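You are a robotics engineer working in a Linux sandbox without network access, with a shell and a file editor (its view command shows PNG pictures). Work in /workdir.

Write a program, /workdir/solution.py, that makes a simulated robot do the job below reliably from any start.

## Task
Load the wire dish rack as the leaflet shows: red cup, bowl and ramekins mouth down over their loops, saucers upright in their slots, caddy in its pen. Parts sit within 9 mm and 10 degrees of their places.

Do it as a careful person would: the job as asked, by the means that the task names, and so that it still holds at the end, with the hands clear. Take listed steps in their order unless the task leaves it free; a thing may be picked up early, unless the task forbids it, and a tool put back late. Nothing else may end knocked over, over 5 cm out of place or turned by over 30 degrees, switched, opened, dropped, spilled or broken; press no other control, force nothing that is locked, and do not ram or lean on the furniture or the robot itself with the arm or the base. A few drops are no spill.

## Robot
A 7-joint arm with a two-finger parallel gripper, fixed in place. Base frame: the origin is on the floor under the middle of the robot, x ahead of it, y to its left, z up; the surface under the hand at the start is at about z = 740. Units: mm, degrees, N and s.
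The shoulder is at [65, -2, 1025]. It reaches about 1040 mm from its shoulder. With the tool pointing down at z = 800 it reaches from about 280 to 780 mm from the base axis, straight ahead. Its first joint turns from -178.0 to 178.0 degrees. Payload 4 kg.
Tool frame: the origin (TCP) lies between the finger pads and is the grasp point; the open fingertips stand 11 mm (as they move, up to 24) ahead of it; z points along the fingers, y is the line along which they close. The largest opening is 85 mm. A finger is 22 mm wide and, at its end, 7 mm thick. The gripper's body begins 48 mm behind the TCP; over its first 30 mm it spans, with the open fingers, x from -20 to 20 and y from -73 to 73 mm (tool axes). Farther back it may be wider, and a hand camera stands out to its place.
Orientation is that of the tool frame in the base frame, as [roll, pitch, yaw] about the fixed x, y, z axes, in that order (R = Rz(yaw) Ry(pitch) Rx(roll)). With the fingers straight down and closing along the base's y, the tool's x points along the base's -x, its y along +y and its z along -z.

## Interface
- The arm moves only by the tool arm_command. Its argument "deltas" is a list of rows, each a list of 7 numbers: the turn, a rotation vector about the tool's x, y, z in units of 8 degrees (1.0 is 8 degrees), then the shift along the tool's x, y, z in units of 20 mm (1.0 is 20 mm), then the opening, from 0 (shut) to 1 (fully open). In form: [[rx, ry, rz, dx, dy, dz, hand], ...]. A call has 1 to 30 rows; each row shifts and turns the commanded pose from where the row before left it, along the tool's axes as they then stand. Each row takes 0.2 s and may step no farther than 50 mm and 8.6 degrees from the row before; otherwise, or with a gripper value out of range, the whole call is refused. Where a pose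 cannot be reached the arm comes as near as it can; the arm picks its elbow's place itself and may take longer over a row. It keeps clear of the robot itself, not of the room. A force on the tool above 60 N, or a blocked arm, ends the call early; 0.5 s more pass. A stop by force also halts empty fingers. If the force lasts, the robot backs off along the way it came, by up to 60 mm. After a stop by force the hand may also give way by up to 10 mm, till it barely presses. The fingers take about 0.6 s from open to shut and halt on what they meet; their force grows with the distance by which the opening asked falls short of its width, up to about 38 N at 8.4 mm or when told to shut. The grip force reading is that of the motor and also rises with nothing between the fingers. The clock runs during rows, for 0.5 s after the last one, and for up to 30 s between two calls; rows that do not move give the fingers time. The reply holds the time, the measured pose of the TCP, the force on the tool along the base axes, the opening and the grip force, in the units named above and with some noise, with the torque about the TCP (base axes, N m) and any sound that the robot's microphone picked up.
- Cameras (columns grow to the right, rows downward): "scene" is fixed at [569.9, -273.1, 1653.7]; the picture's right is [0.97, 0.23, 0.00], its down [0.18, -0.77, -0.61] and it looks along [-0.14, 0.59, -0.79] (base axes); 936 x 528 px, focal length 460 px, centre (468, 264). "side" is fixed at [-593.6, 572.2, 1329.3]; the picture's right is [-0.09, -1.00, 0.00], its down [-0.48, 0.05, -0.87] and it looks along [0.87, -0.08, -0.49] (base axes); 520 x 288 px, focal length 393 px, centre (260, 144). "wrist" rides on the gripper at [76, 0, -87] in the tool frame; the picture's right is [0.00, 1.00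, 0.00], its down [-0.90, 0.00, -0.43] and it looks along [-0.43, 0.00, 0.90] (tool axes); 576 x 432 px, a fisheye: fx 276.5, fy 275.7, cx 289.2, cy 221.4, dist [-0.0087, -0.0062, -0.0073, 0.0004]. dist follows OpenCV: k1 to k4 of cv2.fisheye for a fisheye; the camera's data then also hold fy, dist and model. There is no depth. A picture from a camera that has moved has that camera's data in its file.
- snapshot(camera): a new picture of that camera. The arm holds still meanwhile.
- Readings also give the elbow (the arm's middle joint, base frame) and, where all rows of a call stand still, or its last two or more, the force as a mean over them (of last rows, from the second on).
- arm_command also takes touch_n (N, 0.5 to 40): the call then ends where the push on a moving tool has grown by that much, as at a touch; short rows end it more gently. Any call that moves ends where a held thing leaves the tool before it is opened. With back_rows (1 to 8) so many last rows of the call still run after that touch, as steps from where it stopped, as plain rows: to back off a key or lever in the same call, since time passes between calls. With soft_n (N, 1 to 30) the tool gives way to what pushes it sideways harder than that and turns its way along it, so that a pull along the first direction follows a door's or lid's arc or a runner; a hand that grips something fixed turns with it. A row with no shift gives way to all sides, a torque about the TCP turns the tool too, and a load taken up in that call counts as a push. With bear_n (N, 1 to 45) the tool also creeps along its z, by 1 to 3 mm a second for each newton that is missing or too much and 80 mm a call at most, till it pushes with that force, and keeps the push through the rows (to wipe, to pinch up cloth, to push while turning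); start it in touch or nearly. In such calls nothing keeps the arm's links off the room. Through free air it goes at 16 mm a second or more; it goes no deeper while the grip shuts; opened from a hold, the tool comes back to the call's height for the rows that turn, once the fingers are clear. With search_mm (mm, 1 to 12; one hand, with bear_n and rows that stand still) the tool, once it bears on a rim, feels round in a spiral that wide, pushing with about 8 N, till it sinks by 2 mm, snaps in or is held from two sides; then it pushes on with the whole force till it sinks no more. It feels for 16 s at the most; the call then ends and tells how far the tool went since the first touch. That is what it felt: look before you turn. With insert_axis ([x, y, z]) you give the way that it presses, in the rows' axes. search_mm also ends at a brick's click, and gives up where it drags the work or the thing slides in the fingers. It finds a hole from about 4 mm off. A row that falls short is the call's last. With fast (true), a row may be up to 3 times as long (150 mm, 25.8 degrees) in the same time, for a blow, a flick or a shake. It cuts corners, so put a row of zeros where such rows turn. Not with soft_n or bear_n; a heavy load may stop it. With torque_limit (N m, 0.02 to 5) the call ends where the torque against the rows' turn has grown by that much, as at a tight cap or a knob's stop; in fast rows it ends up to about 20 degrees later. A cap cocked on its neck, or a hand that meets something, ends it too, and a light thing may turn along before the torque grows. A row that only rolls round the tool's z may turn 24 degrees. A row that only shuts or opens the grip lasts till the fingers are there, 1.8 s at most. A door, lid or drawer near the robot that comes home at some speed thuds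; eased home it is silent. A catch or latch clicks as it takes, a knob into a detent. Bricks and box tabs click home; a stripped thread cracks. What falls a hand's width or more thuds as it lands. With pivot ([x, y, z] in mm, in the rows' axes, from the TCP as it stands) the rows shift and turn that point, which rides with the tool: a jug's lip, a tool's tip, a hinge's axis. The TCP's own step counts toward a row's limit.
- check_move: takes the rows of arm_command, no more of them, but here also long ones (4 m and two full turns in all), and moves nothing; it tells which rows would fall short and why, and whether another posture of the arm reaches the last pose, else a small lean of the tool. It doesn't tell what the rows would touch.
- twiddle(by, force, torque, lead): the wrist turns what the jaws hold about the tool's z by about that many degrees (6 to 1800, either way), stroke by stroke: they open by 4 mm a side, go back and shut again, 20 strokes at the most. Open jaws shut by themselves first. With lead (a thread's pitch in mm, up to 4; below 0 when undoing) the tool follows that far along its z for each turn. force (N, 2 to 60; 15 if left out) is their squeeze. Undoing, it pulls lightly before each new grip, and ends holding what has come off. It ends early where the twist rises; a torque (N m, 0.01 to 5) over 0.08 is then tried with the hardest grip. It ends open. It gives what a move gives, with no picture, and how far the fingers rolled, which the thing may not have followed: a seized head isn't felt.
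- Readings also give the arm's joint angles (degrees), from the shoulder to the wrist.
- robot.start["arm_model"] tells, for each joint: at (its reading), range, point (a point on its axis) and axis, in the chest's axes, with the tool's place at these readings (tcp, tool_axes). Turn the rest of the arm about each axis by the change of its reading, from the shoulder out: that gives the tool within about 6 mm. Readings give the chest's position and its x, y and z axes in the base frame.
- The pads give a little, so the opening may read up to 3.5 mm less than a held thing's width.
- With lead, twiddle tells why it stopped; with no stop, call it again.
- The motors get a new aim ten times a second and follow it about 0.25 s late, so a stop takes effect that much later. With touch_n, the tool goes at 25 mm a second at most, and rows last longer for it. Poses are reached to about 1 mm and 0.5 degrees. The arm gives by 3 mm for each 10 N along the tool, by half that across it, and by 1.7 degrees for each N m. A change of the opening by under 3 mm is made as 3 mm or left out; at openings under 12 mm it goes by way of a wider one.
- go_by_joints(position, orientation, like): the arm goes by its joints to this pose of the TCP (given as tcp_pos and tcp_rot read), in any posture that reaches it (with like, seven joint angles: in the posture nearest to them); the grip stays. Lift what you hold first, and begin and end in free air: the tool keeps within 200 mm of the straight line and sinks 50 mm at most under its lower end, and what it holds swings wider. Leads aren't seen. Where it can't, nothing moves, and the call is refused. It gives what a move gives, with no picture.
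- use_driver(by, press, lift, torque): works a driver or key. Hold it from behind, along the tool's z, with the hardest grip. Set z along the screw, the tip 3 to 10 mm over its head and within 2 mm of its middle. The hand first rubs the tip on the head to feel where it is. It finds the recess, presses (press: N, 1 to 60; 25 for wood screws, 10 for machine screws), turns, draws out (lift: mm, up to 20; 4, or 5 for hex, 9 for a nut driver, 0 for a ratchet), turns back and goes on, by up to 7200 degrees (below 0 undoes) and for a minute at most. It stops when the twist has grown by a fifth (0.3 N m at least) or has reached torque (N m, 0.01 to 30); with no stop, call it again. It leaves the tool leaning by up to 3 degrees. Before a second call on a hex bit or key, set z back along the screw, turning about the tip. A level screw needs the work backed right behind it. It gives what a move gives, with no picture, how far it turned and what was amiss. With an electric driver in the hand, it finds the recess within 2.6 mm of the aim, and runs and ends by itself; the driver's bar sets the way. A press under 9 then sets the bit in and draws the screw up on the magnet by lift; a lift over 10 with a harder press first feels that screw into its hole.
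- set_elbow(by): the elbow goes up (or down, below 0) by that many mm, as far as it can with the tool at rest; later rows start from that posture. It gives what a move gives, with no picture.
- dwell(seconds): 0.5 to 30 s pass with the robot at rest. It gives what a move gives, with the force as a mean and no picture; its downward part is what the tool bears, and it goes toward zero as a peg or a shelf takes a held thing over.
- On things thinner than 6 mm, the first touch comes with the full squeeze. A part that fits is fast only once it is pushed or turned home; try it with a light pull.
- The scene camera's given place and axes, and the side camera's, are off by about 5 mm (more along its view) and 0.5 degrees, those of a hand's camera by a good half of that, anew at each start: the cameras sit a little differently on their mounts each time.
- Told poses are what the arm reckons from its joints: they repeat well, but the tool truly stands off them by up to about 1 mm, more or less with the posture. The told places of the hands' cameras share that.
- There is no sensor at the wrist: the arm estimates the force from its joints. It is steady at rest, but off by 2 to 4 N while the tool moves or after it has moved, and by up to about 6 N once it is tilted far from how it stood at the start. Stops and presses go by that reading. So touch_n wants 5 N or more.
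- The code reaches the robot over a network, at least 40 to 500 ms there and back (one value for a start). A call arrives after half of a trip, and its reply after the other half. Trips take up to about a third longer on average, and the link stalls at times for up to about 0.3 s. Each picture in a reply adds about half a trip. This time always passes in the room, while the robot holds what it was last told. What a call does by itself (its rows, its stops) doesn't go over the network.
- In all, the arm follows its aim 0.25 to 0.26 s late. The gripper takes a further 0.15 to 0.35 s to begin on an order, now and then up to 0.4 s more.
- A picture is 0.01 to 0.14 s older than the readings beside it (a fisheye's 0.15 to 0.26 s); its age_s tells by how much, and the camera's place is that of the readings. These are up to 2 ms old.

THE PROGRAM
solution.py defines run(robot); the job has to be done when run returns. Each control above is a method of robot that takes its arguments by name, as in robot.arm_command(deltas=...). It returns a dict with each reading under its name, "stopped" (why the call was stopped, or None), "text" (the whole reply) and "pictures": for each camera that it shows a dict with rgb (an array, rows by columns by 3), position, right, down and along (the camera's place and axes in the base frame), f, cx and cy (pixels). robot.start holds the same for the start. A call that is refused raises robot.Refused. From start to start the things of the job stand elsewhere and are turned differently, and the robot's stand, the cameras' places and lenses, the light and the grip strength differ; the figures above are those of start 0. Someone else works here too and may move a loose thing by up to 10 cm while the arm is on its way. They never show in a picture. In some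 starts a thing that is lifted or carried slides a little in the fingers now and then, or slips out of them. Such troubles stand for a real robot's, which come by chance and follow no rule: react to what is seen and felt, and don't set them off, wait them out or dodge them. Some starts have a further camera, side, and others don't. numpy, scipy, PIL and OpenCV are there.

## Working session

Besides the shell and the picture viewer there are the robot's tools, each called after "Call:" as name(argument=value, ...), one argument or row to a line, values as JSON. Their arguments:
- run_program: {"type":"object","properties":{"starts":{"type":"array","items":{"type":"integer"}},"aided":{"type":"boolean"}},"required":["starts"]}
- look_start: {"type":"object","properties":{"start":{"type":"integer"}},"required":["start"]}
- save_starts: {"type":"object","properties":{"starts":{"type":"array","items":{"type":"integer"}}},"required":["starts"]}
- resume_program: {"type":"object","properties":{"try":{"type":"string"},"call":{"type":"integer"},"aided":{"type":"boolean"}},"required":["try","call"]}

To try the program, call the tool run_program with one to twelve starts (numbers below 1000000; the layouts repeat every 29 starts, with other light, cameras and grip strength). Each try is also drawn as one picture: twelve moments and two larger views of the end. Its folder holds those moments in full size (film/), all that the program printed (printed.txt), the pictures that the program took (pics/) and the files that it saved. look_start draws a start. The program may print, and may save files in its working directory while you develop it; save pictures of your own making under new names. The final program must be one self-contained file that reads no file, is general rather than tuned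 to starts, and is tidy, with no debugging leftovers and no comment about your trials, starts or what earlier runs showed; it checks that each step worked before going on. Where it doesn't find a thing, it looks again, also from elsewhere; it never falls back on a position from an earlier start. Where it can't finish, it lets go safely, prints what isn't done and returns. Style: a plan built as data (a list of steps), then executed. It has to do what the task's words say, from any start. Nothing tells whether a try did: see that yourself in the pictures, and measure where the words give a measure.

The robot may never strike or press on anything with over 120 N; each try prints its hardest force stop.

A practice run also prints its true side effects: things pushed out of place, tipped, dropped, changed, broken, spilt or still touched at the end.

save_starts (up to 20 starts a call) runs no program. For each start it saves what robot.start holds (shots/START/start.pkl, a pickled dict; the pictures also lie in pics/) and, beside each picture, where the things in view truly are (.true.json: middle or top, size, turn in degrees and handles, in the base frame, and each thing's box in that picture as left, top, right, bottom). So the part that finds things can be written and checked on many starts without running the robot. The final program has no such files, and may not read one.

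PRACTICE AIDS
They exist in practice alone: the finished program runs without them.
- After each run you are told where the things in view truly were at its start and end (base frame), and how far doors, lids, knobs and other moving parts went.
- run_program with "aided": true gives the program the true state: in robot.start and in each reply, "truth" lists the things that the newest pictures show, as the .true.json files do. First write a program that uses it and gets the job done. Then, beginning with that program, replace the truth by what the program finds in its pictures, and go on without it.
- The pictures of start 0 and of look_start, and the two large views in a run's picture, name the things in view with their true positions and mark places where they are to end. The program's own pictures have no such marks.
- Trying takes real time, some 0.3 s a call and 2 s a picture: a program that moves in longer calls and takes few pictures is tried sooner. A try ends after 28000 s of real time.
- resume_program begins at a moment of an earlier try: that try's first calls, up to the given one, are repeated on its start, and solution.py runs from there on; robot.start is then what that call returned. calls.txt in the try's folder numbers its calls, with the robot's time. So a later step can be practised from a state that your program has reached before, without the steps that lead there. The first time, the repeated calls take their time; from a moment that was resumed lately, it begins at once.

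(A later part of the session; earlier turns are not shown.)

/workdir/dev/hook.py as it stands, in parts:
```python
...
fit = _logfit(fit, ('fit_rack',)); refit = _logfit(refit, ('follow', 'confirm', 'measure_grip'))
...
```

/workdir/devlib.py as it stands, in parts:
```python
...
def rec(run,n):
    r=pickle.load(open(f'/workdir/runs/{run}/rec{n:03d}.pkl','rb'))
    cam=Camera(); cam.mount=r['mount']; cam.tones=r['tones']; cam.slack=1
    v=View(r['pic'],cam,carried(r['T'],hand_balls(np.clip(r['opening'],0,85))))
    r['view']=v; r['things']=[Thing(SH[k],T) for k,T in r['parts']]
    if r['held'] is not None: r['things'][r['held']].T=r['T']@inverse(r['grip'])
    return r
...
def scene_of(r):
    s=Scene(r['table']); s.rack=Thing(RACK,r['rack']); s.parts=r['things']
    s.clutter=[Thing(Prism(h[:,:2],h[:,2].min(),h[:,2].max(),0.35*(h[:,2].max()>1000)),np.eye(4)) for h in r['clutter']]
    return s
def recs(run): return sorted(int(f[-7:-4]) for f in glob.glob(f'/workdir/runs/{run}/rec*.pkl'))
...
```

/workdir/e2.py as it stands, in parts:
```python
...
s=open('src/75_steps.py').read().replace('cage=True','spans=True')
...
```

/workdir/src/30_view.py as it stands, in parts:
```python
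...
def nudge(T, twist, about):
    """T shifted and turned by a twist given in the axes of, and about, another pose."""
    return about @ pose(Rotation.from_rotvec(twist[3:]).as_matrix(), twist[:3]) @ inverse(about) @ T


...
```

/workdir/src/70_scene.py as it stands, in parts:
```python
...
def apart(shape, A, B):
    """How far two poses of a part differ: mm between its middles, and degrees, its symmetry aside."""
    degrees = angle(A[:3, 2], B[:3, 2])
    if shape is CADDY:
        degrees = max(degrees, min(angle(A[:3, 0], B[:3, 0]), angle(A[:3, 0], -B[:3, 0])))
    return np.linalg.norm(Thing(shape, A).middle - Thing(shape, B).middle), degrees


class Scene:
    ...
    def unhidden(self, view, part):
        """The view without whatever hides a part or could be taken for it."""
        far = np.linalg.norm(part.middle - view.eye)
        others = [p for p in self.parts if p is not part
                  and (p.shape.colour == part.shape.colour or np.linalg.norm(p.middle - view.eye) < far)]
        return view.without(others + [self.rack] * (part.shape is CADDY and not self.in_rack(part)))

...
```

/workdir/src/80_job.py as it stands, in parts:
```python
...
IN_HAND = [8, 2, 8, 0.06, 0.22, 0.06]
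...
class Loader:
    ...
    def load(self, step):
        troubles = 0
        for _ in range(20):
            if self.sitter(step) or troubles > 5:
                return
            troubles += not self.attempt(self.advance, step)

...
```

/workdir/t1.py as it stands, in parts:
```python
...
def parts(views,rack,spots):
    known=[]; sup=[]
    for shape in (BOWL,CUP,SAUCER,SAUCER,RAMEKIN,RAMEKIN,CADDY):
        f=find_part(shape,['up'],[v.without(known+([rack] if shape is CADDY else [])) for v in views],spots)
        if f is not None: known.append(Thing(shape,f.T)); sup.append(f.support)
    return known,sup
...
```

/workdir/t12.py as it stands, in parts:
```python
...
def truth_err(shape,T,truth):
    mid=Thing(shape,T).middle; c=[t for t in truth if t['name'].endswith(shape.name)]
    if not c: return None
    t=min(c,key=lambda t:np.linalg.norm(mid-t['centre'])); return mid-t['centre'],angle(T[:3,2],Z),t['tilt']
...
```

```bash
cd /workdir; cat src/65_find.py src/70_scene.py src/75_steps.py
```

```text
# ---------------------------------------------------------------- finding things

def lattice(half, step):
    """Level points round the origin, as rows (along y) by columns (along x) by 3."""
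    x, y = np.meshgrid(*(np.arange(-(h // step), h // step + 1) * step for h in half))
    return np.dstack([x, y, np.zeros(x.shape)]).astype(float)


def spread(views, image, P):
    """What each view's image shows at these points (0 where hidden), and how freely it sees them."""
    uv = [view.project(P) for view in views]
    seen = np.array([view.read(view.open, u) for view, u in zip(views, uv)])
    return seen * np.array([view.read(image(view), u) for view, u in zip(views, uv)]), seen


def is_wood(view):
    return ((view.wood > 0.35) & (view.wood < 1.6)).astype(np.float32)


def ridges(view):
    """How much each pixel stands out as part of a thin bright line."""
    return np.minimum(1, cv2.morphologyEx(view.blue, cv2.MORPH_TOPHAT, np.ones((7, 7), np.uint8)) / view.level)


def find_table(views):
    """The pose of the table's top, with x along its length."""
    best, cells = (-1, None), lattice((1100, 900), 20)
    for yaw in range(0, 180, 3):
        frame = shift(400, 100, TABLE_Z) @ turn(Z, yaw)
        wood, seen = spread(views, is_wood, apply(frame, cells))
        share = (wood.sum(0) + 0.05) / (seen.sum(0) + 0.2)
        score = cv2.boxFilter(share, -1, tuple(int(h / 10) for h in TABLE_HALF), borderType=cv2.BORDER_CONSTANT)
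        if score.max() > best[0]:
            best = (score.max(), frame @ shift(*cells.reshape(-1, 3)[score.argmax()]))
    return best[1]


def refine_table(T, views):
    """The pose near T that has the most wood just inside the table's edges and the least just outside."""
    cells, best = lattice(TABLE_HALF + 100, 4), (-np.inf, T)
    for yaw in np.arange(-5, 5.1, 0.5):
        frame = T @ turn(Z, yaw)
        wood, seen = spread(views, is_wood, apply(frame, cells))
        share = ((wood.sum(0) - 0.5 * seen.sum(0)) / (seen.sum(0) + 0.1)).astype(np.float32)
        outside = (abs(lattice(TABLE_HALF + 24, 4)[..., :2]) - TABLE_HALF).max(2)
        score = cv2.matchTemplate(share, (-np.sign(outside) * (outside > -25)).astype(np.float32), cv2.TM_CCORR)
        row, column = np.unravel_index(score.argmax(), score.shape)
        if score.max() > best[0]:
            best = (score.max(), frame @ shift(4 * (column - score.shape[1] // 2), 4 * (row - score.shape[0] // 2), 0))
    return best[1]


def find_rack(views, table):
    """The pose at which the rack's rim matches best, to within a half turn."""
    cells = lattice(TABLE_HALF + 120, 4)
    lines, seen = spread(views, ridges, apply(table, cells) + [0, 0, RACK.rim])
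    lines = cv2.GaussianBlur((lines.sum(0) / (seen.sum(0) + 0.1)).astype(np.float32), (0, 0), 0.8)
    best = (-np.inf, None)
    for yaw in np.arange(0, 180, 1.5):
        stencil = np.zeros((125, 125), np.float32)
        for grow, weight in (((1, 1, 1), 1), ((1.08, 1.11, 1), -1)):
            u, v, _ = np.round(apply(turn(Z, yaw), RACK_RIM.points * grow) / 4 + 62).astype(int).T
            np.add.at(stencil, (v, u), weight)
        score = cv2.matchTemplate(lines, stencil, cv2.TM_CCORR)
        row, column = np.unravel_index(score.argmax(), score.shape)
        if score.max() > best[0]:
            best = (score.max(), table @ shift(*cells[row + 62, column + 62]) @ turn(Z, yaw))
    return best[1]


def turn_rack(T, views):
    """The rack's pose or its half turn, whichever the fittings bear out."""
    ways = [fit(RACK_FITTINGS, T @ turn(Z, yaw), views, np.zeros(6), reaches=(2,)) for yaw in (0, 180)]
    return max(ways, key=lambda way: way.support).T


def filled(shape, poses, views, grow=1.0):
    """For each pose, how much of the shape, grown about its middle, shows in its colour."""
    middle = shape.core.mean(0)
    colour, seen = spread(views, lambda view: view.inside[shape.colour], apply(poses, middle + grow * (shape.core - middle)))
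    return colour.sum((0, 2)) / np.maximum(seen.sum((0, 2)), 0.4 * len(shape.core))


def on_table(mm, up=0.4):
    """The doubt about a thing that rests on the table."""
    return [mm, mm, up, 0, 0, 0.3]


def guesses(shape, lie, views, spots):
    """The few poses at these spots in which a shape would best fill a patch of its colour."""
    rest = resting(shape, lie)
    colour, seen = spread(views, lambda view: view.inside[shape.colour], spots + Thing(shape, rest).middle)
    near = spots[colour.sum(0) > np.maximum(0.5, 0.45 * seen.sum(0))]
    yaws = range(0, 360, 15) if abs(lie[2, 2]) < 0.99 or shape is CADDY else (0,)
    poses = np.tile(np.array([turn(Z, yaw) @ rest for yaw in yaws]), (len(near), 1, 1))
    poses[:, :3, 3] += np.repeat(near, len(yaws), axis=0)
    score = np.zeros(len(poses))
    for k in range(0, len(poses), 4000):
        score[k:k + 4000] = filled(shape, poses[k:k + 4000], views) - 0.5 * filled(shape, poses[k:k + 4000], views, 1.7)
    for _ in range(5):
        if not len(score) or score.max() < 0.45:
            return
        T = poses[score.argmax()]
        score[(np.linalg.norm(poses[:, :3, 3] - T[:3, 3], axis=1) < 25) & (poses[:, :3, 0] @ T[:3, 0] > 0.8)] = 0
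        yield T


def clearest(shape, T, views, count):
    """The views that show a thing largest and least hidden."""
    def worth(view):
        uv = view.project(apply(T, shape.hull))
        return view.read(view.open, uv).mean() ** 4 / np.linalg.norm(view.eye - T[:3, 3])

    ranked = sorted(views, key=worth, reverse=True)[:count]
    return [view for view in ranked if worth(view) >= 0.3 * worth(ranked[0])]


def find_part(shape, views, spots, askew=False):
    """The best fit for a shape that rests at one of these spots, or None; with askew it may lean any way."""
    loose = views[0].camera.slack > 2
    doubt = [10, 10, 10, 0.25, 0.25, 0.25] if askew else on_table(12, 8 if loose else 0.4)
    lies = [turn(Y, -tilt) for tilt in range(0, 181, 30)] if askew else shape.lies.values()

    def tried(T, how):
        return how(shape, T, clearest(shape, T, views, 1 if loose else 3), doubt)

    fits = sorted((tried(T, fit) for lie in lies for T in guesses(shape, lie, views, spots)), key=lambda f: -f.merit)
    if fits and fits[0].support < 0.85:
        fits = [tried(f.T, refit) for f in fits[:3]]
    fits = [(f, filled(shape, f.T[None], views)[0]) for f in fits if f.support > 0.55 and f.visible > 0.4]
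    return max((pair for pair in fits if pair[1] > 0.65), key=lambda pair: pair[0].merit * pair[1], default=[None])[0]


def find_clutter(views, others, table, known):
    """Whatever else hides the table's top, as prisms: the broad leaflet is tall, the rest is low.

    A small patch where the other views show wood is only glare.
    """
    cells = apply(table, lattice(TABLE_HALF - 10, 6))
    wood, seen = spread([view.without(known) for view in views], is_wood, cells)
    hidden = (wood.max(0) < 0.5) & (seen.max(0) > 0.9)
    hidden &= gaps(np.dstack([cells + [0, 0, 15], np.zeros(hidden.shape)]), known) > 18
    solid = cv2.morphologyEx(hidden.astype(np.uint8), cv2.MORPH_OPEN, np.ones((5, 5), np.uint8), borderValue=0)
    count, labels = cv2.connectedComponents(solid)
    found = []
    for patch in (cells[labels == k] for k in range(1, count)):
        if len(patch) > 600:
            found.append(Prism(patch[:, :2], TABLE_Z, TABLE_Z + 275, 0.35))
        elif spread(others, is_wood, patch)[0].max(0).mean() < 0.8:
            found.append(Prism(patch[:, :2], TABLE_Z, TABLE_Z + 120))
    return [Thing(prism, np.eye(4)) for prism in found]


# ---------------------------------------------------------------- the scene

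PARTS = (BOWL, CUP, SAUCER, SAUCER, RAMEKIN, RAMEKIN, CADDY)


def apart(shape, A, B):
    """How far two poses of a part differ: mm between its middles, and degrees, its symmetry aside."""
    degrees = angle(A[:3, 2], B[:3, 2])
    if shape is CADDY:
        degrees = max(degrees, min(angle(A[:3, 0], B[:3, 0]), angle(A[:3, 0], -B[:3, 0])))
    return np.linalg.norm(Thing(shape, A).middle - Thing(shape, B).middle), degrees


class Scene:
    """Where everything is believed to be, kept up to date from the wrist camera's pictures."""

    def __init__(self, table):
        self.table, self.rack = table, None
        self.parts, self.clutter = [], []

    def things(self, *but):
        return [t for t in self.parts + self.clutter + [self.rack] if t is not None and t not in but]

    def spots(self, margin, step):
        return apply(self.table, lattice(TABLE_HALF - margin, step)).reshape(-1, 3)

    def inset(self, P):
        """How far points lie inside the table's edges."""
        return (TABLE_HALF - abs(apply(inverse(self.table), P)[:, :2])).min(1)

    def off_rack(self, P):
        """How far points lie outside the rack, seen from above."""
        return (abs(apply(inverse(self.rack.T), P)[:, :2]) - RACK.hull.max(0)[:2]).max(1)

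    def in_rack(self, part):
        return self.off_rack(part.middle[None])[0] < 0

    def unhidden(self, view, part):
        """The view without whatever hides a part or could be taken for it."""
        far = np.linalg.norm(part.middle - view.eye)
        others = [p for p in self.parts if p is not part
                  and (p.shape.colour == part.shape.colour or np.linalg.norm(p.middle - view.eye) < far)]
        return view.without(others + [self.rack] * (part.shape is CADDY and not self.in_rack(part)))

    def find_loose(self, views, keep, askew=False):
        """Looks all over the table for the parts, but for those that are kept; with askew, in the rack too."""
        self.parts, wanted = list(keep), list(PARTS)
        for part in keep:
            wanted.remove(part.shape)
        spots = self.spots(-10, 8)
        inside = self.off_rack(spots) < 10
        anywhere = np.vstack([spots[~inside]] + [spots[inside] + z * Z for z in (RACK.floor, 40, 70)])
        for shape in wanted:
            masked = [view.without(self.parts) for view in views]
            found = find_part(shape, [view.without([self.rack]) for view in masked] if shape is CADDY else masked, spots[~inside])
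            if askew and (not found or found.support < 0.78):
                other = find_part(shape, masked, anywhere, askew)
                if other and (not found or other.merit > 1.15 * found.merit):
                    found = other
            if found:
                self.parts.append(Thing(shape, found.T))

    def fit_rack(self, T, views):
        doubt = [8, 8, 0.3, 0, 0, 0.04]
        top = fit(RACK_TOP, T, views, doubt, reaches=(8, 5, 3))
        whole = fit(RACK, top.T, views, doubt, reaches=(3, 2, 2))
        return Fit(whole.T, min(top.support, whole.support), top.visible, top.merit)

    def follow_rack(self, views, held=None):
        """Refits the rack, and moves what it holds along with it; several views can find it anew. Tells if it was found."""
        views = [view.without(self.parts) for view in views]
        found = self.fit_rack(self.rack.T, views)
        if found.visible < 0.12:
            return True
        if found.support < 0.7 and len(views) > 1:
            T = find_rack(views, self.table)
            other = self.fit_rack(T if T[:3, 0] @ self.rack.T[:3, 0] > 0 else T @ turn(Z, 180), views)
            found = other if other.support > found.support + 0.15 else found
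        if found.support >= 0.5:
            self.move_rack(found.T, held)
        return found.support >= 0.5

    def move_rack(self, T, held=None):
        if apart(CADDY, T, self.rack.T)[0] > 4:
            for part in [p for p in self.parts if p is not held and self.in_rack(p)]:
                part.T = T @ inverse(self.rack.T) @ part.T
        self.rack.T = T

    def confirm(self, part, views):
        """Refits a part in the rack; tells whether the views bear it out."""
        views = clearest(part.shape, part.T, [self.unhidden(view, part) for view in views], 3)
        found = refit(part.shape, part.T, views, [5, 5, 2, 0.06, 0.06, 0.06])
        if found.visible < 0.2:
            return True
        if found.support < 0.5 or filled(part.shape, found.T[None], views)[0] < 0.5:
            return False
        part.T = found.T
        return True

    def follow(self, part, view, closely):
        """Checks that a part is still in its place, or finds it nearby; tells how far it has moved, or None."""
        before = part.T
        if self.in_rack(part):
            return sum(apart(part.shape, before, part.T)) if self.confirm(part, [view]) else None
        view = self.unhidden(view, part)
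        found = refit(part.shape, part.T, [view], on_table(10))
        if found.visible < (0.25 if closely else 0.6):
            return 0.0
        if found.support < 0.6:
            spots = self.spots(-10, 6)
            spots = spots[(np.linalg.norm(spots - part.middle, axis=1) < 150) & (self.off_rack(spots) > 10)]
            found = find_part(part.shape, [view], spots)
            if not found:
                return None
        moved = sum(apart(part.shape, before, found.T))
        if closely or moved > 10 and found.support > 0.75:
            part.T = found.T
            return moved
        return 0.0



# ---------------------------------------------------------------- the plan

def grip(radius, height, slant, back, roll=0, skew=0):
    """The tool's pose in a part's axes, aimed at a point from the mouth's side (slant 0) or the base's (180)."""
    return shift(radius, 0, height) @ turn(Y, 180 + slant) @ turn(X, skew) @ turn(Z, roll) @ shift(0, 0, -back)


@dataclass(eq=False)
class Way:
    """A way to hold a part: its grips, the fingers' opening round it and on it, and how it can then be laid down.

    Between two ways that span the part, the open fingers can swing round it from one grip to the other.
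    """

    grips: list
    opening: float
    width: float
    lie: str
    spans: bool = False


# The first way of each part takes it to its seat; the later ones turn it over toward that, a quarter at a time.
WAYS = {
    SAUCER: [Way([grip(55.5, 25, 40, 11 + abs(skew) / 12, roll, skew) for skew in (0, -28, 28) for roll in (90, -90)], 17, 4, 'up')],
    CADDY: [Way([grip(0, 95, 0, 0)], 30, 4, 'up'),
            Way([grip(14, 95, 48, 0, roll) for roll in (0, 180)], 30, 4, 'up'),
            Way([turn(Z, 90) @ grip(30, 55, 48, 0, roll) for roll in (0, 180)], 78, 55, 'up'),
            Way([turn(Z, 90) @ grip(28, 20, 135, 0, roll) for roll in (0, 180)], 78, 53, 'end')],
    CUP: [Way([grip(0, 10, 180, 0)], 85, 64, 'down', spans=True),
          Way([grip(0, 22, 135, 3)], 85, 65, 'down', spans=True),
          Way([grip(0, 124, 45, 3)], 85, 70, 'side', spans=True)],
    BOWL: [Way([grip(0, -2, 180, 0)], 85, 62, 'down', spans=True),
           Way([grip(0, 12, 128, 8)], 85, 66, 'down', spans=True),
           Way([grip(61.5, 88, 28, 0, roll) for roll in (90, -90)], 28, 4, 'side')],
    RAMEKIN: [Way([grip(0, 6, 180, 0)], 72, 54, 'down', spans=True),
              Way([grip(0, 16, 138, 6)], 76, 56, 'down', spans=True),
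              Way([grip(0, 27, 48, 6)], 76, 57, 'side', spans=True)],
}


@dataclass(eq=False)
class Step:
    """A part, its seat in the rack's axes, and from how high over that it is lowered."""

    name: str
    shape: object
    seat: np.ndarray
    hover: float


def slot(x):
    """A saucer on its rim, its hollow side toward the cup."""
    return shift(x, 52, 68.5) @ turn(Y, -90) @ shift(0, 0, -SAUCER.height / 2)


def over_loop(shape, loop):
    return shift(*RACK.loops[loop][:2], RACK.floor) @ resting(shape, shape.lies['down'])


PLAN = [
    Step('first saucer', SAUCER, slot(50), 90),
    Step('second saucer', SAUCER, slot(-15.3), 90),
    Step('caddy', CADDY, shift(133, 52, RACK.floor), 60),
    Step('cup', CUP, over_loop(CUP, 1), 95),
    Step('bowl', BOWL, over_loop(BOWL, 0), 62),
    Step('first ramekin', RAMEKIN, over_loop(RAMEKIN, 2), 60),
    Step('second ramekin', RAMEKIN, over_loop(RAMEKIN, 3), 60),
]
```

```bash
cd /workdir; cat src/80_job.py; cat dev/hook.py
```

```text
# ---------------------------------------------------------------- carrying it out

DOWN = turn(X, 180)
OVER_PARTS, OVER_RACK, OVER_TABLE = 175.0, 100.0, 30.0
CAMERA_IN_TOOL = np.array([76.0, 0, -87])
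IN_HAND = [8, 2, 8, 0.06, 0.22, 0.06]


def spins(degrees):
    return np.array([turn(Z, a) for a in degrees])


def likenesses(shape, T, G):
    """The poses that look the same as T and let a grip come from above, and how much less each is liked."""
    sites = T @ spins(range(0, 360, 180 if shape is CADDY else 6))
    dip = -(sites @ G)[:, 2, 2]
    return sites[dip > 0.3], 10 * (dip.max() - dip[dip > 0.3])


def backed(G, mm):
    return G @ shift(0, 0, -mm)


def take_option(way, G, sites, costs, lift):
    """Down from over all parts, in along the fingers, and up with the part."""
    over = OVER_PARTS - bottom(carried(sites[0] @ backed(G, 60), hand_balls(way.opening)))
    return Option([(backed(G, 60), max(0, over)), (backed(G, 60), 0), (G, 0), (G, lift)], way.opening, sites, costs)


class Loader:
    """Carries out the plan's steps, one pick and put at a time."""

    def __init__(self, robot):
        self.arm = Arm(robot)
        self.planner = Planner(self.arm.chain)
        self.scene = Scene(find_table([self.arm.view(*item) for item in robot.start['pictures'].items()]))
        self.held, self.way, self.grip = None, None, None
        self.around, self.surveys = None, 0

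    # -- moving

    def hand(self):
        balls = hand_balls(np.clip(self.arm.opening, 0, 85))
        return np.vstack([balls, load_balls(self.held.shape, self.grip)]) if self.held else balls

    def check_hold(self, stopped=None):
        if self.held and ('left the tool' in (stopped or '') or self.arm.opening < max(0.8, self.way.width - 12)):
            part, self.held = self.held, None
            part.T = self.arm.T @ inverse(self.grip)
            raise Trouble(f'the {part.shape.name} slipped out of the fingers')

    def feel(self, *poses, **limits):
        """Straight moves that may end early; tells why they did."""
        stopped = self.arm.move(*poses, **limits)
        self.check_hold(stopped)
        return stopped

    def move(self, *poses, **limits):
        stopped = self.feel(*poses, **limits)
        if stopped:
            raise Trouble(stopped)

    def risk(self, T, low):
        """The empty hand keeps over all parts; a load keeps low, and off the rack and the table's edges."""
        if not self.held:
            return np.maximum(0, OVER_PARTS - low) / 15
        P = (T @ inverse(self.grip) @ shift(0, 0, self.held.shape.height / 2))[:, :3, 3]
        return ((P[:, 2] - TABLE_Z) / 30 + 15 * np.maximum(0, 1 - self.scene.inset(P) / 140) ** 2
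                + np.clip(2 - self.scene.off_rack(P) / 20, 0, 2))

    def reach(self, options, *but):
        """Goes to the start of the best option to which there is a route; returns that choice, or None."""
        router = Router(self.planner, self.hand(), self.scene.things(self.held), self.risk)
        choices = self.planner.rank(options, self.scene.things(self.held, *but), self.arm.q)
        for choice in choices[:3] + choices[3:60:10]:
            route = router.route(self.arm.q, choice.q)
            if route:
                for q in route:
                    stopped = self.arm.travel(q)
                    self.check_hold(stopped)
                    if stopped:
                        raise Trouble(stopped)
                return choice
        return None

    def rise(self, height):
        """Goes straight up till the hand and its load are this far over the table."""
        lift = height - bottom(carried(self.arm.T, self.hand()))
        if lift > 3:
            self.feel(raised(self.arm.T, lift))

    # -- looking

    def views_from(self, poses):
        """Pictures from these poses, or from the nearest that are clear."""
        offsets = np.vstack([corners((-30, -30, 0), (30, 30, 60)), np.outer((0, 40, 80, 130), Z)])
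        views = []
        for T in poses:
            sites = np.array([shift(*d) @ T for d in offsets])
            if self.reach([Option([(np.eye(4), 0)], self.arm.opening, sites, np.linalg.norm(offsets, axis=1) / 20)]):
                views.append(self.arm.look())
        if not views:
            raise Trouble('there is no clear way to a lookout')
        return views

    def sweep(self):
        """Pictures along the table, each time from other places."""
        aside, radius = ((0, 520), (9, 460), (-9, 580))[self.surveys % 3]
        self.surveys += 1
        middle = heading(self.scene.table[:3, 3]) + aside
        headings = sorted(middle + np.array([-48, -16, 16, 48]), reverse=bool(heading(self.arm.T[:3, 3]) > middle))
        return self.views_from(turn(Z, a) @ shift(radius, 0, 1120) @ turn(Z, 90) @ DOWN for a in headings)

    def circle_rack(self, low):
        x, y = self.scene.rack.T[:2, 3]
        return self.views_from(shift(x, y, TABLE_Z + height) @ turn(Z, heading((x, y)) + yaw) @ DOWN
                               for yaw, height in ((90, low), (0, 220), (-90, low)))

    def look_over_rack(self):
        """Finds the rack from three sides; returns the views."""
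        views = self.circle_rack(220)
        if not self.scene.follow_rack(views, self.held):
            raise Trouble('the rack was not found')
        return views

    def first_survey(self):
        """Finds everything, and how the wrist camera sits, from a sweep over the table and from close over the rack."""
        scene, camera = self.scene, self.arm.cameras['wrist']
        scene.rack, scene.parts, camera.mount = None, [], np.eye(4)
        scene.clutter = [Thing(Prism(scene.spots(0, 50)[:, :2], TABLE_Z, TABLE_Z + 275), np.eye(4))]
        views = self.sweep()
        fixed = [self.arm.look(name) for name in self.arm.cameras if name != 'wrist']
        scene.table = refine_table(find_table(views + fixed), views)
        scene.rack = Thing(RACK, find_rack(views, scene.table))
        scene.find_loose(views, [])
        scene.clutter = find_clutter(views, fixed, scene.table, scene.parts + [scene.rack])
        both, rim = views + self.circle_rack(140), Thing(RACK_RIM, scene.rack.T)
        calibrate(scene.parts, both, (14, 10, 7, 5))
        calibrate(scene.parts + [rim], both, (10, 8, 6, 4, 3))
        scene.rack.T = turn_rack(rim.T, both)
        calibrate(scene.parts + [scene.rack], both, (4, 3, 2, 2))
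        if scene.fit_rack(scene.rack.T, both).support < 0.62:
            raise Trouble('the rack was not found')
        camera.slack = 1.0
        scene.find_loose(both, [])
        scene.clutter = find_clutter(views, fixed, scene.table, scene.parts + [scene.rack])

    def survey(self):
        """Finds everything anew."""
        scene, first = self.scene, self.arm.cameras['wrist'].slack > 1
        self.rise(330 if first else OVER_PARTS + 40)
        if self.arm.opening < 80:
            self.arm.fingers(85)
        if first:
            return self.first_survey()
        views = self.sweep()
        scene.follow_rack(views)
        close = self.look_over_rack()
        scene.find_loose(views + close, [p for p in scene.parts if scene.in_rack(p) and scene.confirm(p, close)], askew=True)

    def look(self, target=None, rack=False):
        """Brings up to date what a new picture shows nearby; tells how far anything had moved."""
        scene, view = self.scene, self.arm.look()
        moves, before = [self.measure_grip(view) if self.held else 0.0], scene.rack.T
        if rack and not scene.follow_rack([view], self.held):
            self.look_over_rack()
            return math.inf
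        if target:
            moves.append(scene.follow(target, view, True))
            if moves[-1] is None:
                raise Trouble(f'the {target.shape.name} is not where it was')
        moves += [scene.follow(p, view, False) or 0.0 for p in scene.parts
                  if p not in (self.held, target) and not scene.in_rack(p) and np.linalg.norm(p.middle - view.eye) < 450]
        return max(moves + [sum(apart(CADDY, before, scene.rack.T))])

    def measure_grip(self, view):
        """Finds how the held part sits in the fingers now; tells how far it has slid."""
        part, tool = self.held, self.arm.T
        before = part.T = tool @ inverse(self.grip)
        found = refit(part.shape, before, [self.scene.unhidden(view, part)], IN_HAND, tool)
        if found.visible > 0.15 and found.support > 0.5:
            part.T, self.grip = found.T, inverse(found.T) @ tool
        return sum(apart(part.shape, before, part.T))

    # -- picking up

    def take_options(self, part, way, step):
        options = []
        for G in way.grips:
            sites, costs = likenesses(part.shape, part.T, G)
            costs += angle(G[:3, 2], way.grips[0][:3, 2]) / 10
            if len(sites) and len(way.grips) > 1 and way is WAYS[part.shape][0]:
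                later = self.planner.rank([self.seat_option(step, G)], self.scene.things(part), self.arm.q)
                costs += later[0].cost if later else 20
            if len(sites):
                options.append(take_option(way, G, sites, costs, self.lift(part)))
        return options

    def lift(self, part):
        return OVER_RACK if self.scene.in_rack(part) else OVER_TABLE

    def approach(self, part, step):
        """Brings the open hand round the part, looking on the way; returns the way and the grip."""
        for _ in range(5):
            for way in WAYS[part.shape]:
                choice = self.reach(self.take_options(part, way, step), part)
                if choice:
                    break
            else:
                raise Trouble(f'there is no clear way to the {part.shape.name}')
            part.T, G = choice.site, choice.option.path[-1][0]
            if self.look(part) < 12:
                self.move(part.T @ backed(G, 60), opening=way.opening)
                if self.look(part) < 12:
                    self.move(part.T @ G, mm=8, touch_n=10)
                    return way, G
                self.rise(OVER_PARTS)
        raise Trouble(f'the {part.shape.name} does not keep still')

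    def pick(self, part, step):
        """Takes the part and lifts it; one that slides toward the fingertips is put back, for a new grip."""
        if self.around:
            (self.way, G), self.around = self.around, None
            self.move(part.T @ G, opening=self.way.opening)
        else:
            self.way, G = self.approach(part, step)
        moved = self.look(part)
        if moved > 25:
            raise Trouble(f'the {part.shape.name} moved from between the fingers')
        if moved > 2:
            self.move(part.T @ G)
        self.arm.fingers(0)
        if abs(self.arm.opening - self.way.width) > 8 or self.arm.opening < 0.8:
            raise Trouble(f'the fingers missed the {part.shape.name}')
        site, lift = part.T, self.lift(part)
        self.held, self.grip = part, inverse(site) @ self.arm.T
        self.move(raised(self.arm.T, lift), mm=10)
        self.look()
        mm, degrees = apart(part.shape, part.T, raised(site, lift))
        if mm > 13 and degrees < 12:
            print(f'The {part.shape.name} slid in the fingers; putting it back for a new grip.')
            self.touch_down()
            self.leave(site, self.way if self.way.spans else None)

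    # -- putting down

    def bring(self, option, rack=False):
        """Carries the held part over the best site of option(), anew while things move; returns the site, or None."""
        for _ in range(5):
            choice = self.reach([option()])
            if not choice:
                return None
            site = inverse(self.scene.rack.T) @ choice.site
            if self.look(rack=rack) < 12:
                return self.scene.rack.T @ site
        raise Trouble(f'the {self.held.shape.name} does not keep still')

    def lower(self, goal, hover):
        """Sets the held part down at the goal by touch, and sees that it got there; else it tries again."""
        part = self.held
        for offset in ((0, 0), (0, 0), (0, 0), (3, 0), (-3, 0), (0, 3), (0, -3)):
            aim = shift(*self.scene.rack.T[:3, :2] @ offset) @ goal
            self.move(raised(aim @ self.grip, hover), mm=10)
            self.feel(raised(aim @ self.grip, -1.5), mm=3.5, touch_n=7)
            self.look()
            mm, degrees = apart(part.shape, part.T, goal)
            if mm < 5.5 and degrees < 7:
                return
            self.move(raised(self.arm.T, 15), mm=10)
            self.look()
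            hover = max(10, part.middle[2] - Thing(part.shape, goal).middle[2])
        raise Trouble(f'the {part.shape.name} does not come down in its place')

    def touch_down(self):
        """Lowers the held part onto whatever is under it."""
        self.arm.move(raised(self.arm.T, -bottom(carried(self.arm.T, self.hand())) - 3), mm=3.5, touch_n=7)

    def release(self):
        self.arm.fingers(self.arm.opening + 6, self.way.opening)
        self.held = None

    def leave(self, site, way):
        """Lets go of the part at this site; for a next way, the open hand keeps round it so that it cannot roll off."""
        part = self.held
        self.release()
        part.T = site
        self.look(part)
        if way:
            self.around = (way, way.grips[0])
        else:
            self.move(backed(self.arm.T, 45))

    def lay_option(self, laid, after, stay):
        """The free spots of the table at which the held part can be laid down in plain sight and taken the next way."""
        part, scene, N = self.held, self.scene, after.grips[0]
        spots = scene.spots(part.shape.radius + 50, 30)
        spots = spots[gaps(np.c_[spots + 10 * Z, np.zeros(len(spots))], scene.things(part), 200) > part.shape.radius + 15]
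        poses = spins(range(0, 360, 20)) @ laid
        sites = np.concatenate([shift(*spot) @ poses for spot in spots])
        costs = np.linalg.norm(spots - part.middle, axis=1) / 150 + 5 * np.maximum(0, 1 - scene.inset(spots) / 180) ** 2
        costs = np.repeat(costs, len(poses))
        margin = np.vstack([part.shape.hull, apply(self.grip, np.linspace(CAMERA_IN_TOOL, np.zeros(3), 6))])
        margin = np.c_[margin, np.full(len(margin), 20)]
        path = [(self.grip, OVER_TABLE), (self.grip, 0)]
        if stay:
            return Option(path + [(N, 0), (N, OVER_TABLE)], max(self.way.opening, after.opening), sites, costs, margin)
        if after is not self.way:
            take = take_option(after, N, sites, costs, OVER_TABLE)
            takes = self.planner.rank([take], scene.things(part), self.arm.q, len(sites) * 3)
            takes = {take.site.tobytes(): take for take in reversed(takes)}.values()
            sites, costs = np.reshape([take.site for take in takes], (-1, 4, 4)), np.array([take.cost for take in takes])
        return Option(path + [(backed(self.grip, 45), 0), (backed(self.grip, 45), 80)], self.way.opening, sites, costs, margin)

    def lay(self, go_on):
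        """Lays the held part on the table as its way says or, failing that, as it can; with go_on, the hand may stay."""
        shape = self.held.shape
        for lie in dict.fromkeys([self.way.lie] + [way.lie for way in WAYS[shape]] + ['up']):
            laid = resting(shape, shape.lies[lie])
            after = next(way for way in WAYS[shape] if len(likenesses(shape, laid, way.grips[0])[0]))
            stay = go_on and self.way.spans and after.spans
            site = self.bring(lambda: self.lay_option(laid, after, stay))
            if site is not None:
                self.lower(site, OVER_TABLE - 5)
                return self.leave(site, after if stay else None)
        raise Trouble(f'there is no clear way to put the {shape.name} down')

    def seat_option(self, step, G):
        sites, costs = likenesses(step.shape, self.scene.rack.T @ step.seat, G)
        path = [(G, step.hover), (G, 0), (backed(G, 30), 0), (backed(G, 30), 60)]
        return Option(path, WAYS[step.shape][0].opening, sites, costs)

    def seat(self, step):
        """Puts the held part into its seat in the rack."""
        part = self.held
        site = self.bring(lambda: self.seat_option(step, self.grip), rack=True)
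        if site is None:
            raise Trouble(f'there is no clear way to the seat of the {step.name}')
        self.lower(site, step.hover - 5)
        self.release()
        away = backed(self.arm.T, 30)
        self.move(away, raised(away, 60), mm=12)
        self.look(part)

    # -- the steps

    def sitter(self, step):
        """The part that sits in the step's seat, or None."""
        for part in self.scene.parts:
            if part.shape is step.shape and part is not self.held:
                mm, degrees = apart(part.shape, part.T, self.scene.rack.T @ step.seat)
                if mm < 7.5 and degrees < 8.5:
                    return part
        return None

    def advance(self, step):
        """One pick and put toward the step's end."""
        seated = [self.sitter(other) for other in PLAN]
        free = [p for p in self.scene.parts if p.shape is step.shape and p not in seated]
        if not free:
            raise Trouble(f'the {step.name} was not found')
        goal = self.arm.T if self.around else self.scene.rack.T @ step.seat
        self.pick(min(free, key=lambda p: np.linalg.norm(p.middle - goal[:3, 3])), step)
        if self.held and self.way is WAYS[step.shape][0]:
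            self.seat(step)
        elif self.held:
            self.lay(go_on=True)

    def get_clear(self):
        """Lays down what is held, and takes the open hand back and up."""
        self.around = None
        if self.held:
            self.rise(self.lift(self.held))
            self.look()
            self.lay(go_on=False)
        else:
            if self.arm.asked == 0:
                self.arm.fingers(self.way.opening)
            if bottom(carried(self.arm.T, self.hand())) < OVER_PARTS - 20:
                self.feel(backed(self.arm.T, 55), mm=10)
        self.rise(OVER_PARTS)

    def recover(self, trouble):
        """Frees the hand and finds everything anew; a part that cannot be laid down is set down where it is."""
        for attempt in range(5):
            print(f'Looking again: {trouble}')
            try:
                if self.held and attempt > 2:
                    self.touch_down()
                    self.release()
                self.get_clear()
                return self.survey()
            except Trouble as further:
                trouble = further
        raise trouble

    def attempt(self, action, *arguments):
        """Does something, and recovers if it goes wrong; tells whether it went well."""
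        try:
            action(*arguments)
            return True
        except Trouble as trouble:
            self.recover(trouble)
            return False

    def load(self, step):
        troubles = 0
        for _ in range(20):
            if self.sitter(step) or troubles > 5:
                return
            troubles += not self.attempt(self.advance, step)

    def inspect(self):
        """Sees from three sides that what is in the rack is still in its place."""
        self.around = None
        views = self.look_over_rack()
        for part in self.scene.parts:
            if self.scene.in_rack(part) and not self.scene.confirm(part, views):
                raise Trouble(f'the {part.shape.name} is not where it was in the rack')

    def undone(self):
        return [step.name for step in PLAN if not self.sitter(step)]

    def work(self):
        self.attempt(self.survey)
        for _ in range(2):
            for step in PLAN:
                self.load(step)
            self.attempt(self.inspect)
            if not self.undone():
                return

    def withdraw(self):
        """Leaves the hand empty and high over everything."""
        if self.held:
            self.touch_down()
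            self.release()
            self.feel(backed(self.arm.T, 45), mm=10)
        self.rise(300)


def run(robot):
    loader = Loader(robot)
    try:
        loader.work()
    except Trouble as trouble:
        print(f'Giving up: {trouble}')
    loader.withdraw()
    print('Not done: ' + ', '.join(loader.undone()) if loader.undone() else 'The rack is loaded.')


# ======== development hook
import pickle as _pickle, time as _time, traceback as _tb, sys as _sys
np.set_printoptions(precision=1, suppress=True, linewidth=200)
_log = open('log.txt', 'w', buffering=1)
_S = {'n': 0, 'pic': 0, 't': 0.0, 'truth': [], 'loader': None, 'rec': []}
def _say(*a): print(f"[{_S['n']} {_S['t']:.0f}s]", *a, file=_log)
class _Robot:
    def __init__(self, robot): self._r = robot; self.start = robot.start; self.Refused = robot.Refused
    def __getattr__(self, name):
        def call(**kw):
            r = getattr(self._r, name)(**kw); _S['n'] += 1; _S['t'] = r.get('time', _S['t'])
            if name == 'snapshot':
                _S['pic'] += 1; _S['truth'] = r.get('truth', [])
                L = _S['loader']
                if L is not None:
                    key = lambda t: (t.shape.name, t.T.copy())
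                    _pickle.dump(dict(n=_S['n'], cam=kw['camera'], pic=r['pictures'][kw['camera']], T=L.arm.T, q=L.arm.q, opening=L.arm.opening, truth=_S['truth'],
                        mount=L.arm.cameras['wrist'].mount, tones=L.arm.cameras['wrist'].tones, parts=[key(p) for p in L.scene.parts], held=L.scene.parts.index(L.held) if L.held in L.scene.parts else None,
                        grip=L.grip, rack=None if L.scene.rack is None else L.scene.rack.T, table=L.scene.table, clutter=[(c.shape.hull) for c in L.scene.clutter]), open(f"rec{_S['n']:03d}.pkl", 'wb'))
            else:
                sound = [l for l in r['text'].splitlines() if 'sound' in l or 'thud' in l]
                if r['stopped'] or sound: _say('   STOP', name, (r['stopped'] or '')[:110], sound, 'F', r['ft_force'], 'w', r['gripper_width'])
            return r
        return call
def _err(part):
    c = [t for t in _S['truth'] if t['name'].endswith(part.shape.name)]
    if not c: return 'no truth'
    P = apply(part.T, part.shape.hull); mid = (P.max(0) + P.min(0)) / 2 if False else part.middle
    t = min(c, key=lambda t: np.linalg.norm(mid - t['centre']))
    return f"err {mid - t['centre']} tilt {angle(part.T[:3,2], Z):.0f}/{t.get('tilt')}"
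def _logfit(_fit, only):
    def new(shape, T, views, *a, **k):
        f = _fit(shape, T, views, *a, **k); who = _sys._getframe(1).f_code.co_name
        if who in only:
            d = apart(shape if shape.name != 'rack' else CADDY, T, f.T)
            if who != 'follow' or _sys._getframe(1).f_locals.get('closely') or (f.visible > .6 and (f.support < .6 or d[0] > 6)):
                _say(f'      {who} {shape.name} sup {f.support:.2f} vis {f.visible:.2f} d {d[0]:.1f} {d[1]:.1f}', _err(Thing(shape, f.T)) if _S['truth'] else '', f"w {_S['loader'].arm.opening}" if who == 'measure_grip' else '')
        return f
    return new
fit = _logfit(fit, ('fit_rack',)); refit = _logfit(refit, ('follow', 'confirm', 'measure_grip'))
def _wrap(cls, name, show=None):
    old = getattr(cls, name)
    def new(self, *a, **k):
        t = _time.process_time()
        if show is None: _say(name, *[getattr(x, 'name', None) or getattr(getattr(x, 'shape', None), 'name', '') for x in a])
        try: r = old(self, *a, **k)
        except Exception as e:
            if not getattr(e, '_seen', 0): e._seen = 1; _say('!!', name, repr(e)[:200])
            raise
        if show: _say('  ', name, show(self, a, r), f'cpu {_time.process_time() - t:.1f}')
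        return r
    setattr(cls, name, new)
for _n in ('survey', 'pick', 'approach', 'lay', 'seat', 'lower', 'release', 'load', 'recover', 'inspect', 'touch_down', 'look_over_rack', 'withdraw'):
    if hasattr(Loader, _n): _wrap(Loader, _n)
_wrap(Loader, 'reach', lambda s, a, r: 'none' if r is None else f'cost {r.cost:.1f} site {r.site[:3,3]} q {np.degrees(r.q).round()} dq {np.degrees(abs(r.q - s.arm.q).max()):.0f}')
_wrap(Arm, 'fingers', lambda s, a, r: f'{a} -> {s.opening}')
_init = Loader.__init__
def _new_init(self, robot): _init(self, robot); _S['loader'] = self
Loader.__init__ = _new_init
_run = run
def run(robot):
    _pickle.dump(dict(robot.start), open('start.pkl', 'wb'))
    try: _run(_Robot(robot))
    except Exception: _say(_tb.format_exc()); print('EXC', _tb.format_exc().splitlines()[-1][:150])
    L = _S['loader']
    _say('mount', L.arm.cameras['wrist'].mount[:3, 3], 'rack', L.scene.rack.T[:3, 3], heading(L.scene.rack.T[:3, 0]))
    for p in L.scene.parts: _say('end', p.shape.name, apply(inverse(L.scene.rack.T), p.middle[None])[0], (L.scene.rack.T[:3, :3].T @ p.T[:3, 2]) * 57)
```

```bash
cd /workdir; cat t23.py; echo ------; cat t12.py; echo -----; cat devlib.py; ls runs | tail -30; df -h /workdir | tail -1
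```

```text
from devlib import *
ims=[]
for run,n in (('010_start51',348),('010_start51',352),('010_start35',253),('010_start42',271)):
    r=rec(run,n); s=scene_of(r); p=s.parts[r['held']]; v=s.unhidden(r['view'],p); tool=r['T']
    tr=min([t for t in r['truth'] if 'ramekin' in t['name']],key=lambda t:np.linalg.norm(p.middle-t['centre']))
    a=fit(p.shape,p.T,[v],IN_HAND,tool,(4,3,2,2)); b=refit(p.shape,p.T,[v],IN_HAND,tool)
    print(run,n,'true tilt',tr['tilt'],[f'{f.support:.2f} {f.visible:.2f} tilt {angle(f.T[:3,2],Z):.0f} view {angle(f.T[:3,2],v.eye-p.middle):.0f}' for f in (a,b)])
    u=v.project(p.middle[None])[0].astype(int)
    for f in (a,b): ims.append(draw(v,[(p.shape,f.T)],2,False,(u[0]-100,u[1]-100,u[0]+100,u[1]+100)))
grid(ims,4)
------
from devlib import *
import time,collections
# in-hand chain test
def truth_err(shape,T,truth):
    mid=Thing(shape,T).middle; c=[t for t in truth if t['name'].endswith(shape.name)]
    if not c: return None
    t=min(c,key=lambda t:np.linalg.norm(mid-t['centre'])); return mid-t['centre'],angle(T[:3,2],Z),t['tilt']
if __name__=='__main__':
  only=sys.argv[1]; stat=collections.defaultdict(list)
  for run in sys.argv[2:]:
    G=None
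    for f in sorted(glob.glob(f'runs/{run}/rec*.pkl')):
        r0=pickle.load(open(f,'rb'))
        if r0['held'] is None: G=None; continue
        if only not in ('all',r0['parts'][r0['held']][0]): continue
        r=rec(run,r0['n']); part=r['things'][r['held']]
        if r['opening']>80: continue
        G=r['grip'] if G is None else G
        sc=Scene(r['table']); sc.parts=r['things']; sc.rack=Thing(RACK,r['rack']); part.T=r['T']@inverse(G)
        t0=time.time(); fo=refit(part.shape,part.T,[sc.unhidden(r['view'],part)],IN_HAND,r['T'])
        if fo.visible>.15 and fo.support>.5: G=inverse(fo.T)@r['T']
        e=truth_err(part.shape,fo.T,r['truth'])
        if e:
            et=r['T'][:3,:3].T@e[0]; stat[part.shape.name,round(e[2]/45)].append([*et,abs(e[1]-e[2]),fo.support])
            if np.linalg.norm(e[0])>3.5 or abs(e[1]-e[2])>3.5: print(run,r['n'],part.shape.name,f'sup {fo.support:.2f} vis {fo.visible:.2f}',et.round(1),round(e[1]),e[2],f'{time.time()-t0:.1f}s')
  for k,v in sorted(stat.items()): print(k,len(v),np.median(v,0),np.percentile(np.abs(v),90,axis=0))
-----
import glob, json, pickle, sys, os
from PIL import Image
exec(''.join(open(f).read() for f in sorted(glob.glob('/workdir/src/*.py'))))
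np.set_printoptions(precision=2,suppress=True,linewidth=160)
CAM=pose(Rotation.from_matrix(np.array([[0,1,0],[-0.9026,0,-0.4304],[-0.4304,0,0.9026]]).T).as_matrix(),[76,0,-87])
def loadpic(path):
    c=json.load(open(path.replace('.png','.json')))
    for k in ('position','right','down','along'): c[k]=np.array(c[k],float)
    c['rgb']=np.array(Image.open(path).convert('RGB')); return c
def wview(path,cam,opening=85):
    c=loadpic(path); T=pose(np.array([c['right'],c['down'],c['along']]).T,c['position'])@inverse(CAM)
    b=hand_balls(opening); b[:,:3]=apply(T,b[:,:3])
    v=View(c,cam,b ); v.tool=T; return v
def draw(v,things,S=2,mask=True,crop=None):
    im=v.raw.copy()
    if mask: im[v.open<.5]=im[v.open<.5]*[1,1,0]+[0,0,90]
    im=cv2.resize(im,None,fx=S,fy=S,interpolation=cv2.INTER_CUBIC)
    for shape,T in things:
        P,N=shape.contour(apply(inverse(T),v.eye[None])[0])
        for u in v.project(apply(T,P)):
            if abs(u).max()<5000: cv2.circle(im,(int((u[0]+.5)*S),int((u[1]+.5)*S)),1,(0,255,0),-1)
    if crop: im=im[crop[1]*S:crop[3]*S,crop[0]*S:crop[2]*S]
    return im
def grid(ims,cols,out='v/a.png'):
    h=max(i.shape[0] for i in ims); w=max(i.shape[1] for i in ims)
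    W=np.zeros((h*((len(ims)+cols-1)//cols),w*cols,3),np.uint8)
    for k,i in enumerate(ims): W[k//cols*h:k//cols*h+i.shape[0],k%cols*w:k%cols*w+i.shape[1]]=i
    Image.fromarray(W).save(out)
KINDS={'wire dish rack':RACK,'red cup':CUP,'red bowl':BOWL,'red ramekin':RAMEKIN,'red saucer':SAUCER,'spoon caddy':CADDY}
class FakeRobot:
    def __init__(self,start): self.start=start
def survey_data(n):
    start,log=pickle.load(open(f'/workdir/runs/006_start{n}/log.pkl','rb'))
    arm=Arm(FakeRobot(start)); V={'start':[arm.view(k,p) for k,p in start['pictures'].items()],'over':[],'rack':[]}
    for tag,cam,pic,T,op,q,tr in log:
        arm.T,arm.q,arm.opening=T,q,op; V[tag].append(arm.view(cam,pic))
    truth=[Thing(KINDS[t['name']],shift(*t['centre'][:2],740)@turn(Z,t['yaw'])) for t in start['truth'] if t['name'] in KINDS]
    return arm,V,truth
SH={s.name:s for s in (CUP,BOWL,RAMEKIN,SAUCER,CADDY)}
def rec(run,n):
    r=pickle.load(open(f'/workdir/runs/{run}/rec{n:03d}.pkl','rb'))
    cam=Camera(); cam.mount=r['mount']; cam.tones=r['tones']; cam.slack=1
    v=View(r['pic'],cam,carried(r['T'],hand_balls(np.clip(r['opening'],0,85))))
    r['view']=v; r['things']=[Thing(SH[k],T) for k,T in r['parts']]
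    if r['held'] is not None: r['things'][r['held']].T=r['T']@inverse(r['grip'])
    return r
def true_caddy(r):
    t=[t for t in r['truth'] if 'caddy' in t['name']][0]
    return shift(*t['centre'])@turn(Z,t['yaw'])@shift(0,0,-49)
def scene_of(r):
    s=Scene(r['table']); s.rack=Thing(RACK,r['rack']); s.parts=r['things']
    s.clutter=[Thing(Prism(h[:,:2],h[:,2].min(),h[:,2].max(),0.35*(h[:,2].max()>1000)),np.eye(4)) for h in r['clutter']]
    return s
def recs(run): return sorted(int(f[-7:-4]) for f in glob.glob(f'/workdir/runs/{run}/rec*.pkl'))
def split_support(shape,T,views):
    out=[]
    for a in [shape]+shape.marks:
        c=sum(pulls(a,T,v,2)[4] for v in views); out.append(f'{c[0]:.0f}/{c[1]:.0f}')
    return out
007_start0
007_start12
007_start5
008_start12
008_start3
008_start5
009_start0
009_start1
009_start12
009_start15
009_start18
009_start21
009_start23
009_start24
009_start27
009_start5
009_start7
009_start9
010_start31
010_start33
010_start35
010_start37
010_start39
010_start40
010_start42
010_start43
010_start45
010_start46
010_start49
010_start51
/dev/vda        252G  5.2G   77G   7% /
```

```bash
cd /workdir; cat > t24.py <<'EOF'
from devlib import *
import time,collections
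from t12 import truth_err
out=[]
for run in sys.argv[2:]:
    for n in recs(run):
        r0=pickle.load(open(f'runs/{run}/rec{n:03d}.pkl','rb'))
        if r0['held'] is None or r0['opening']>80: continue
        r=rec(run,n); s=scene_of(r); p=s.parts[r['held']]; v=s.unhidden(r['view'],p); tool=r['T']
        a=fit(p.shape,p.T,[v],IN_HAND,tool,(4,3,2,2)); cands=[a]
        if a.support<=0.88:
            steps=[row for row in np.diag(IN_HAND) if row[:3].sum()>3 or row[3:].sum()>0.1]
            for tw in [np.zeros(6)]+[k*st for k in (1,-1,2.2,-2.2) for st in steps]:
                cands.append(fit(p.shape,nudge(p.T,tw,tool),[v],IN_HAND,tool))
        row=[]
        for f in cands:
            e=truth_err(p.shape,f.T,r['truth'])
            row.append((f.support,f.visible,*apart(p.shape,p.T,f.T),*( (np.linalg.norm(e[0]),abs(e[1]-e[2])) if e else (np.nan,np.nan))))
        out.append((run,n,p.shape.name,np.array(row)))
pickle.dump(out,open(sys.argv[1],'wb'))
EOF
export OMP_NUM_THREADS=1 OPENBLAS_NUM_THREADS=1
(timeout 550 python t24.py /tmp/h9.pkl $(ls runs | grep ^009) &  timeout 550 python t24.py /tmp/h10.pkl $(ls runs | grep ^010); wait) 2>&1 | tail -5; ls -la /tmp/h9.pkl /tmp/h10.pkl
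```

```text
-rw-r--r-- 1 agent agent 92237 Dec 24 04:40 /tmp/h10.pkl
-rw-r--r-- 1 agent agent 85288 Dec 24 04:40 /tmp/h9.pkl
```

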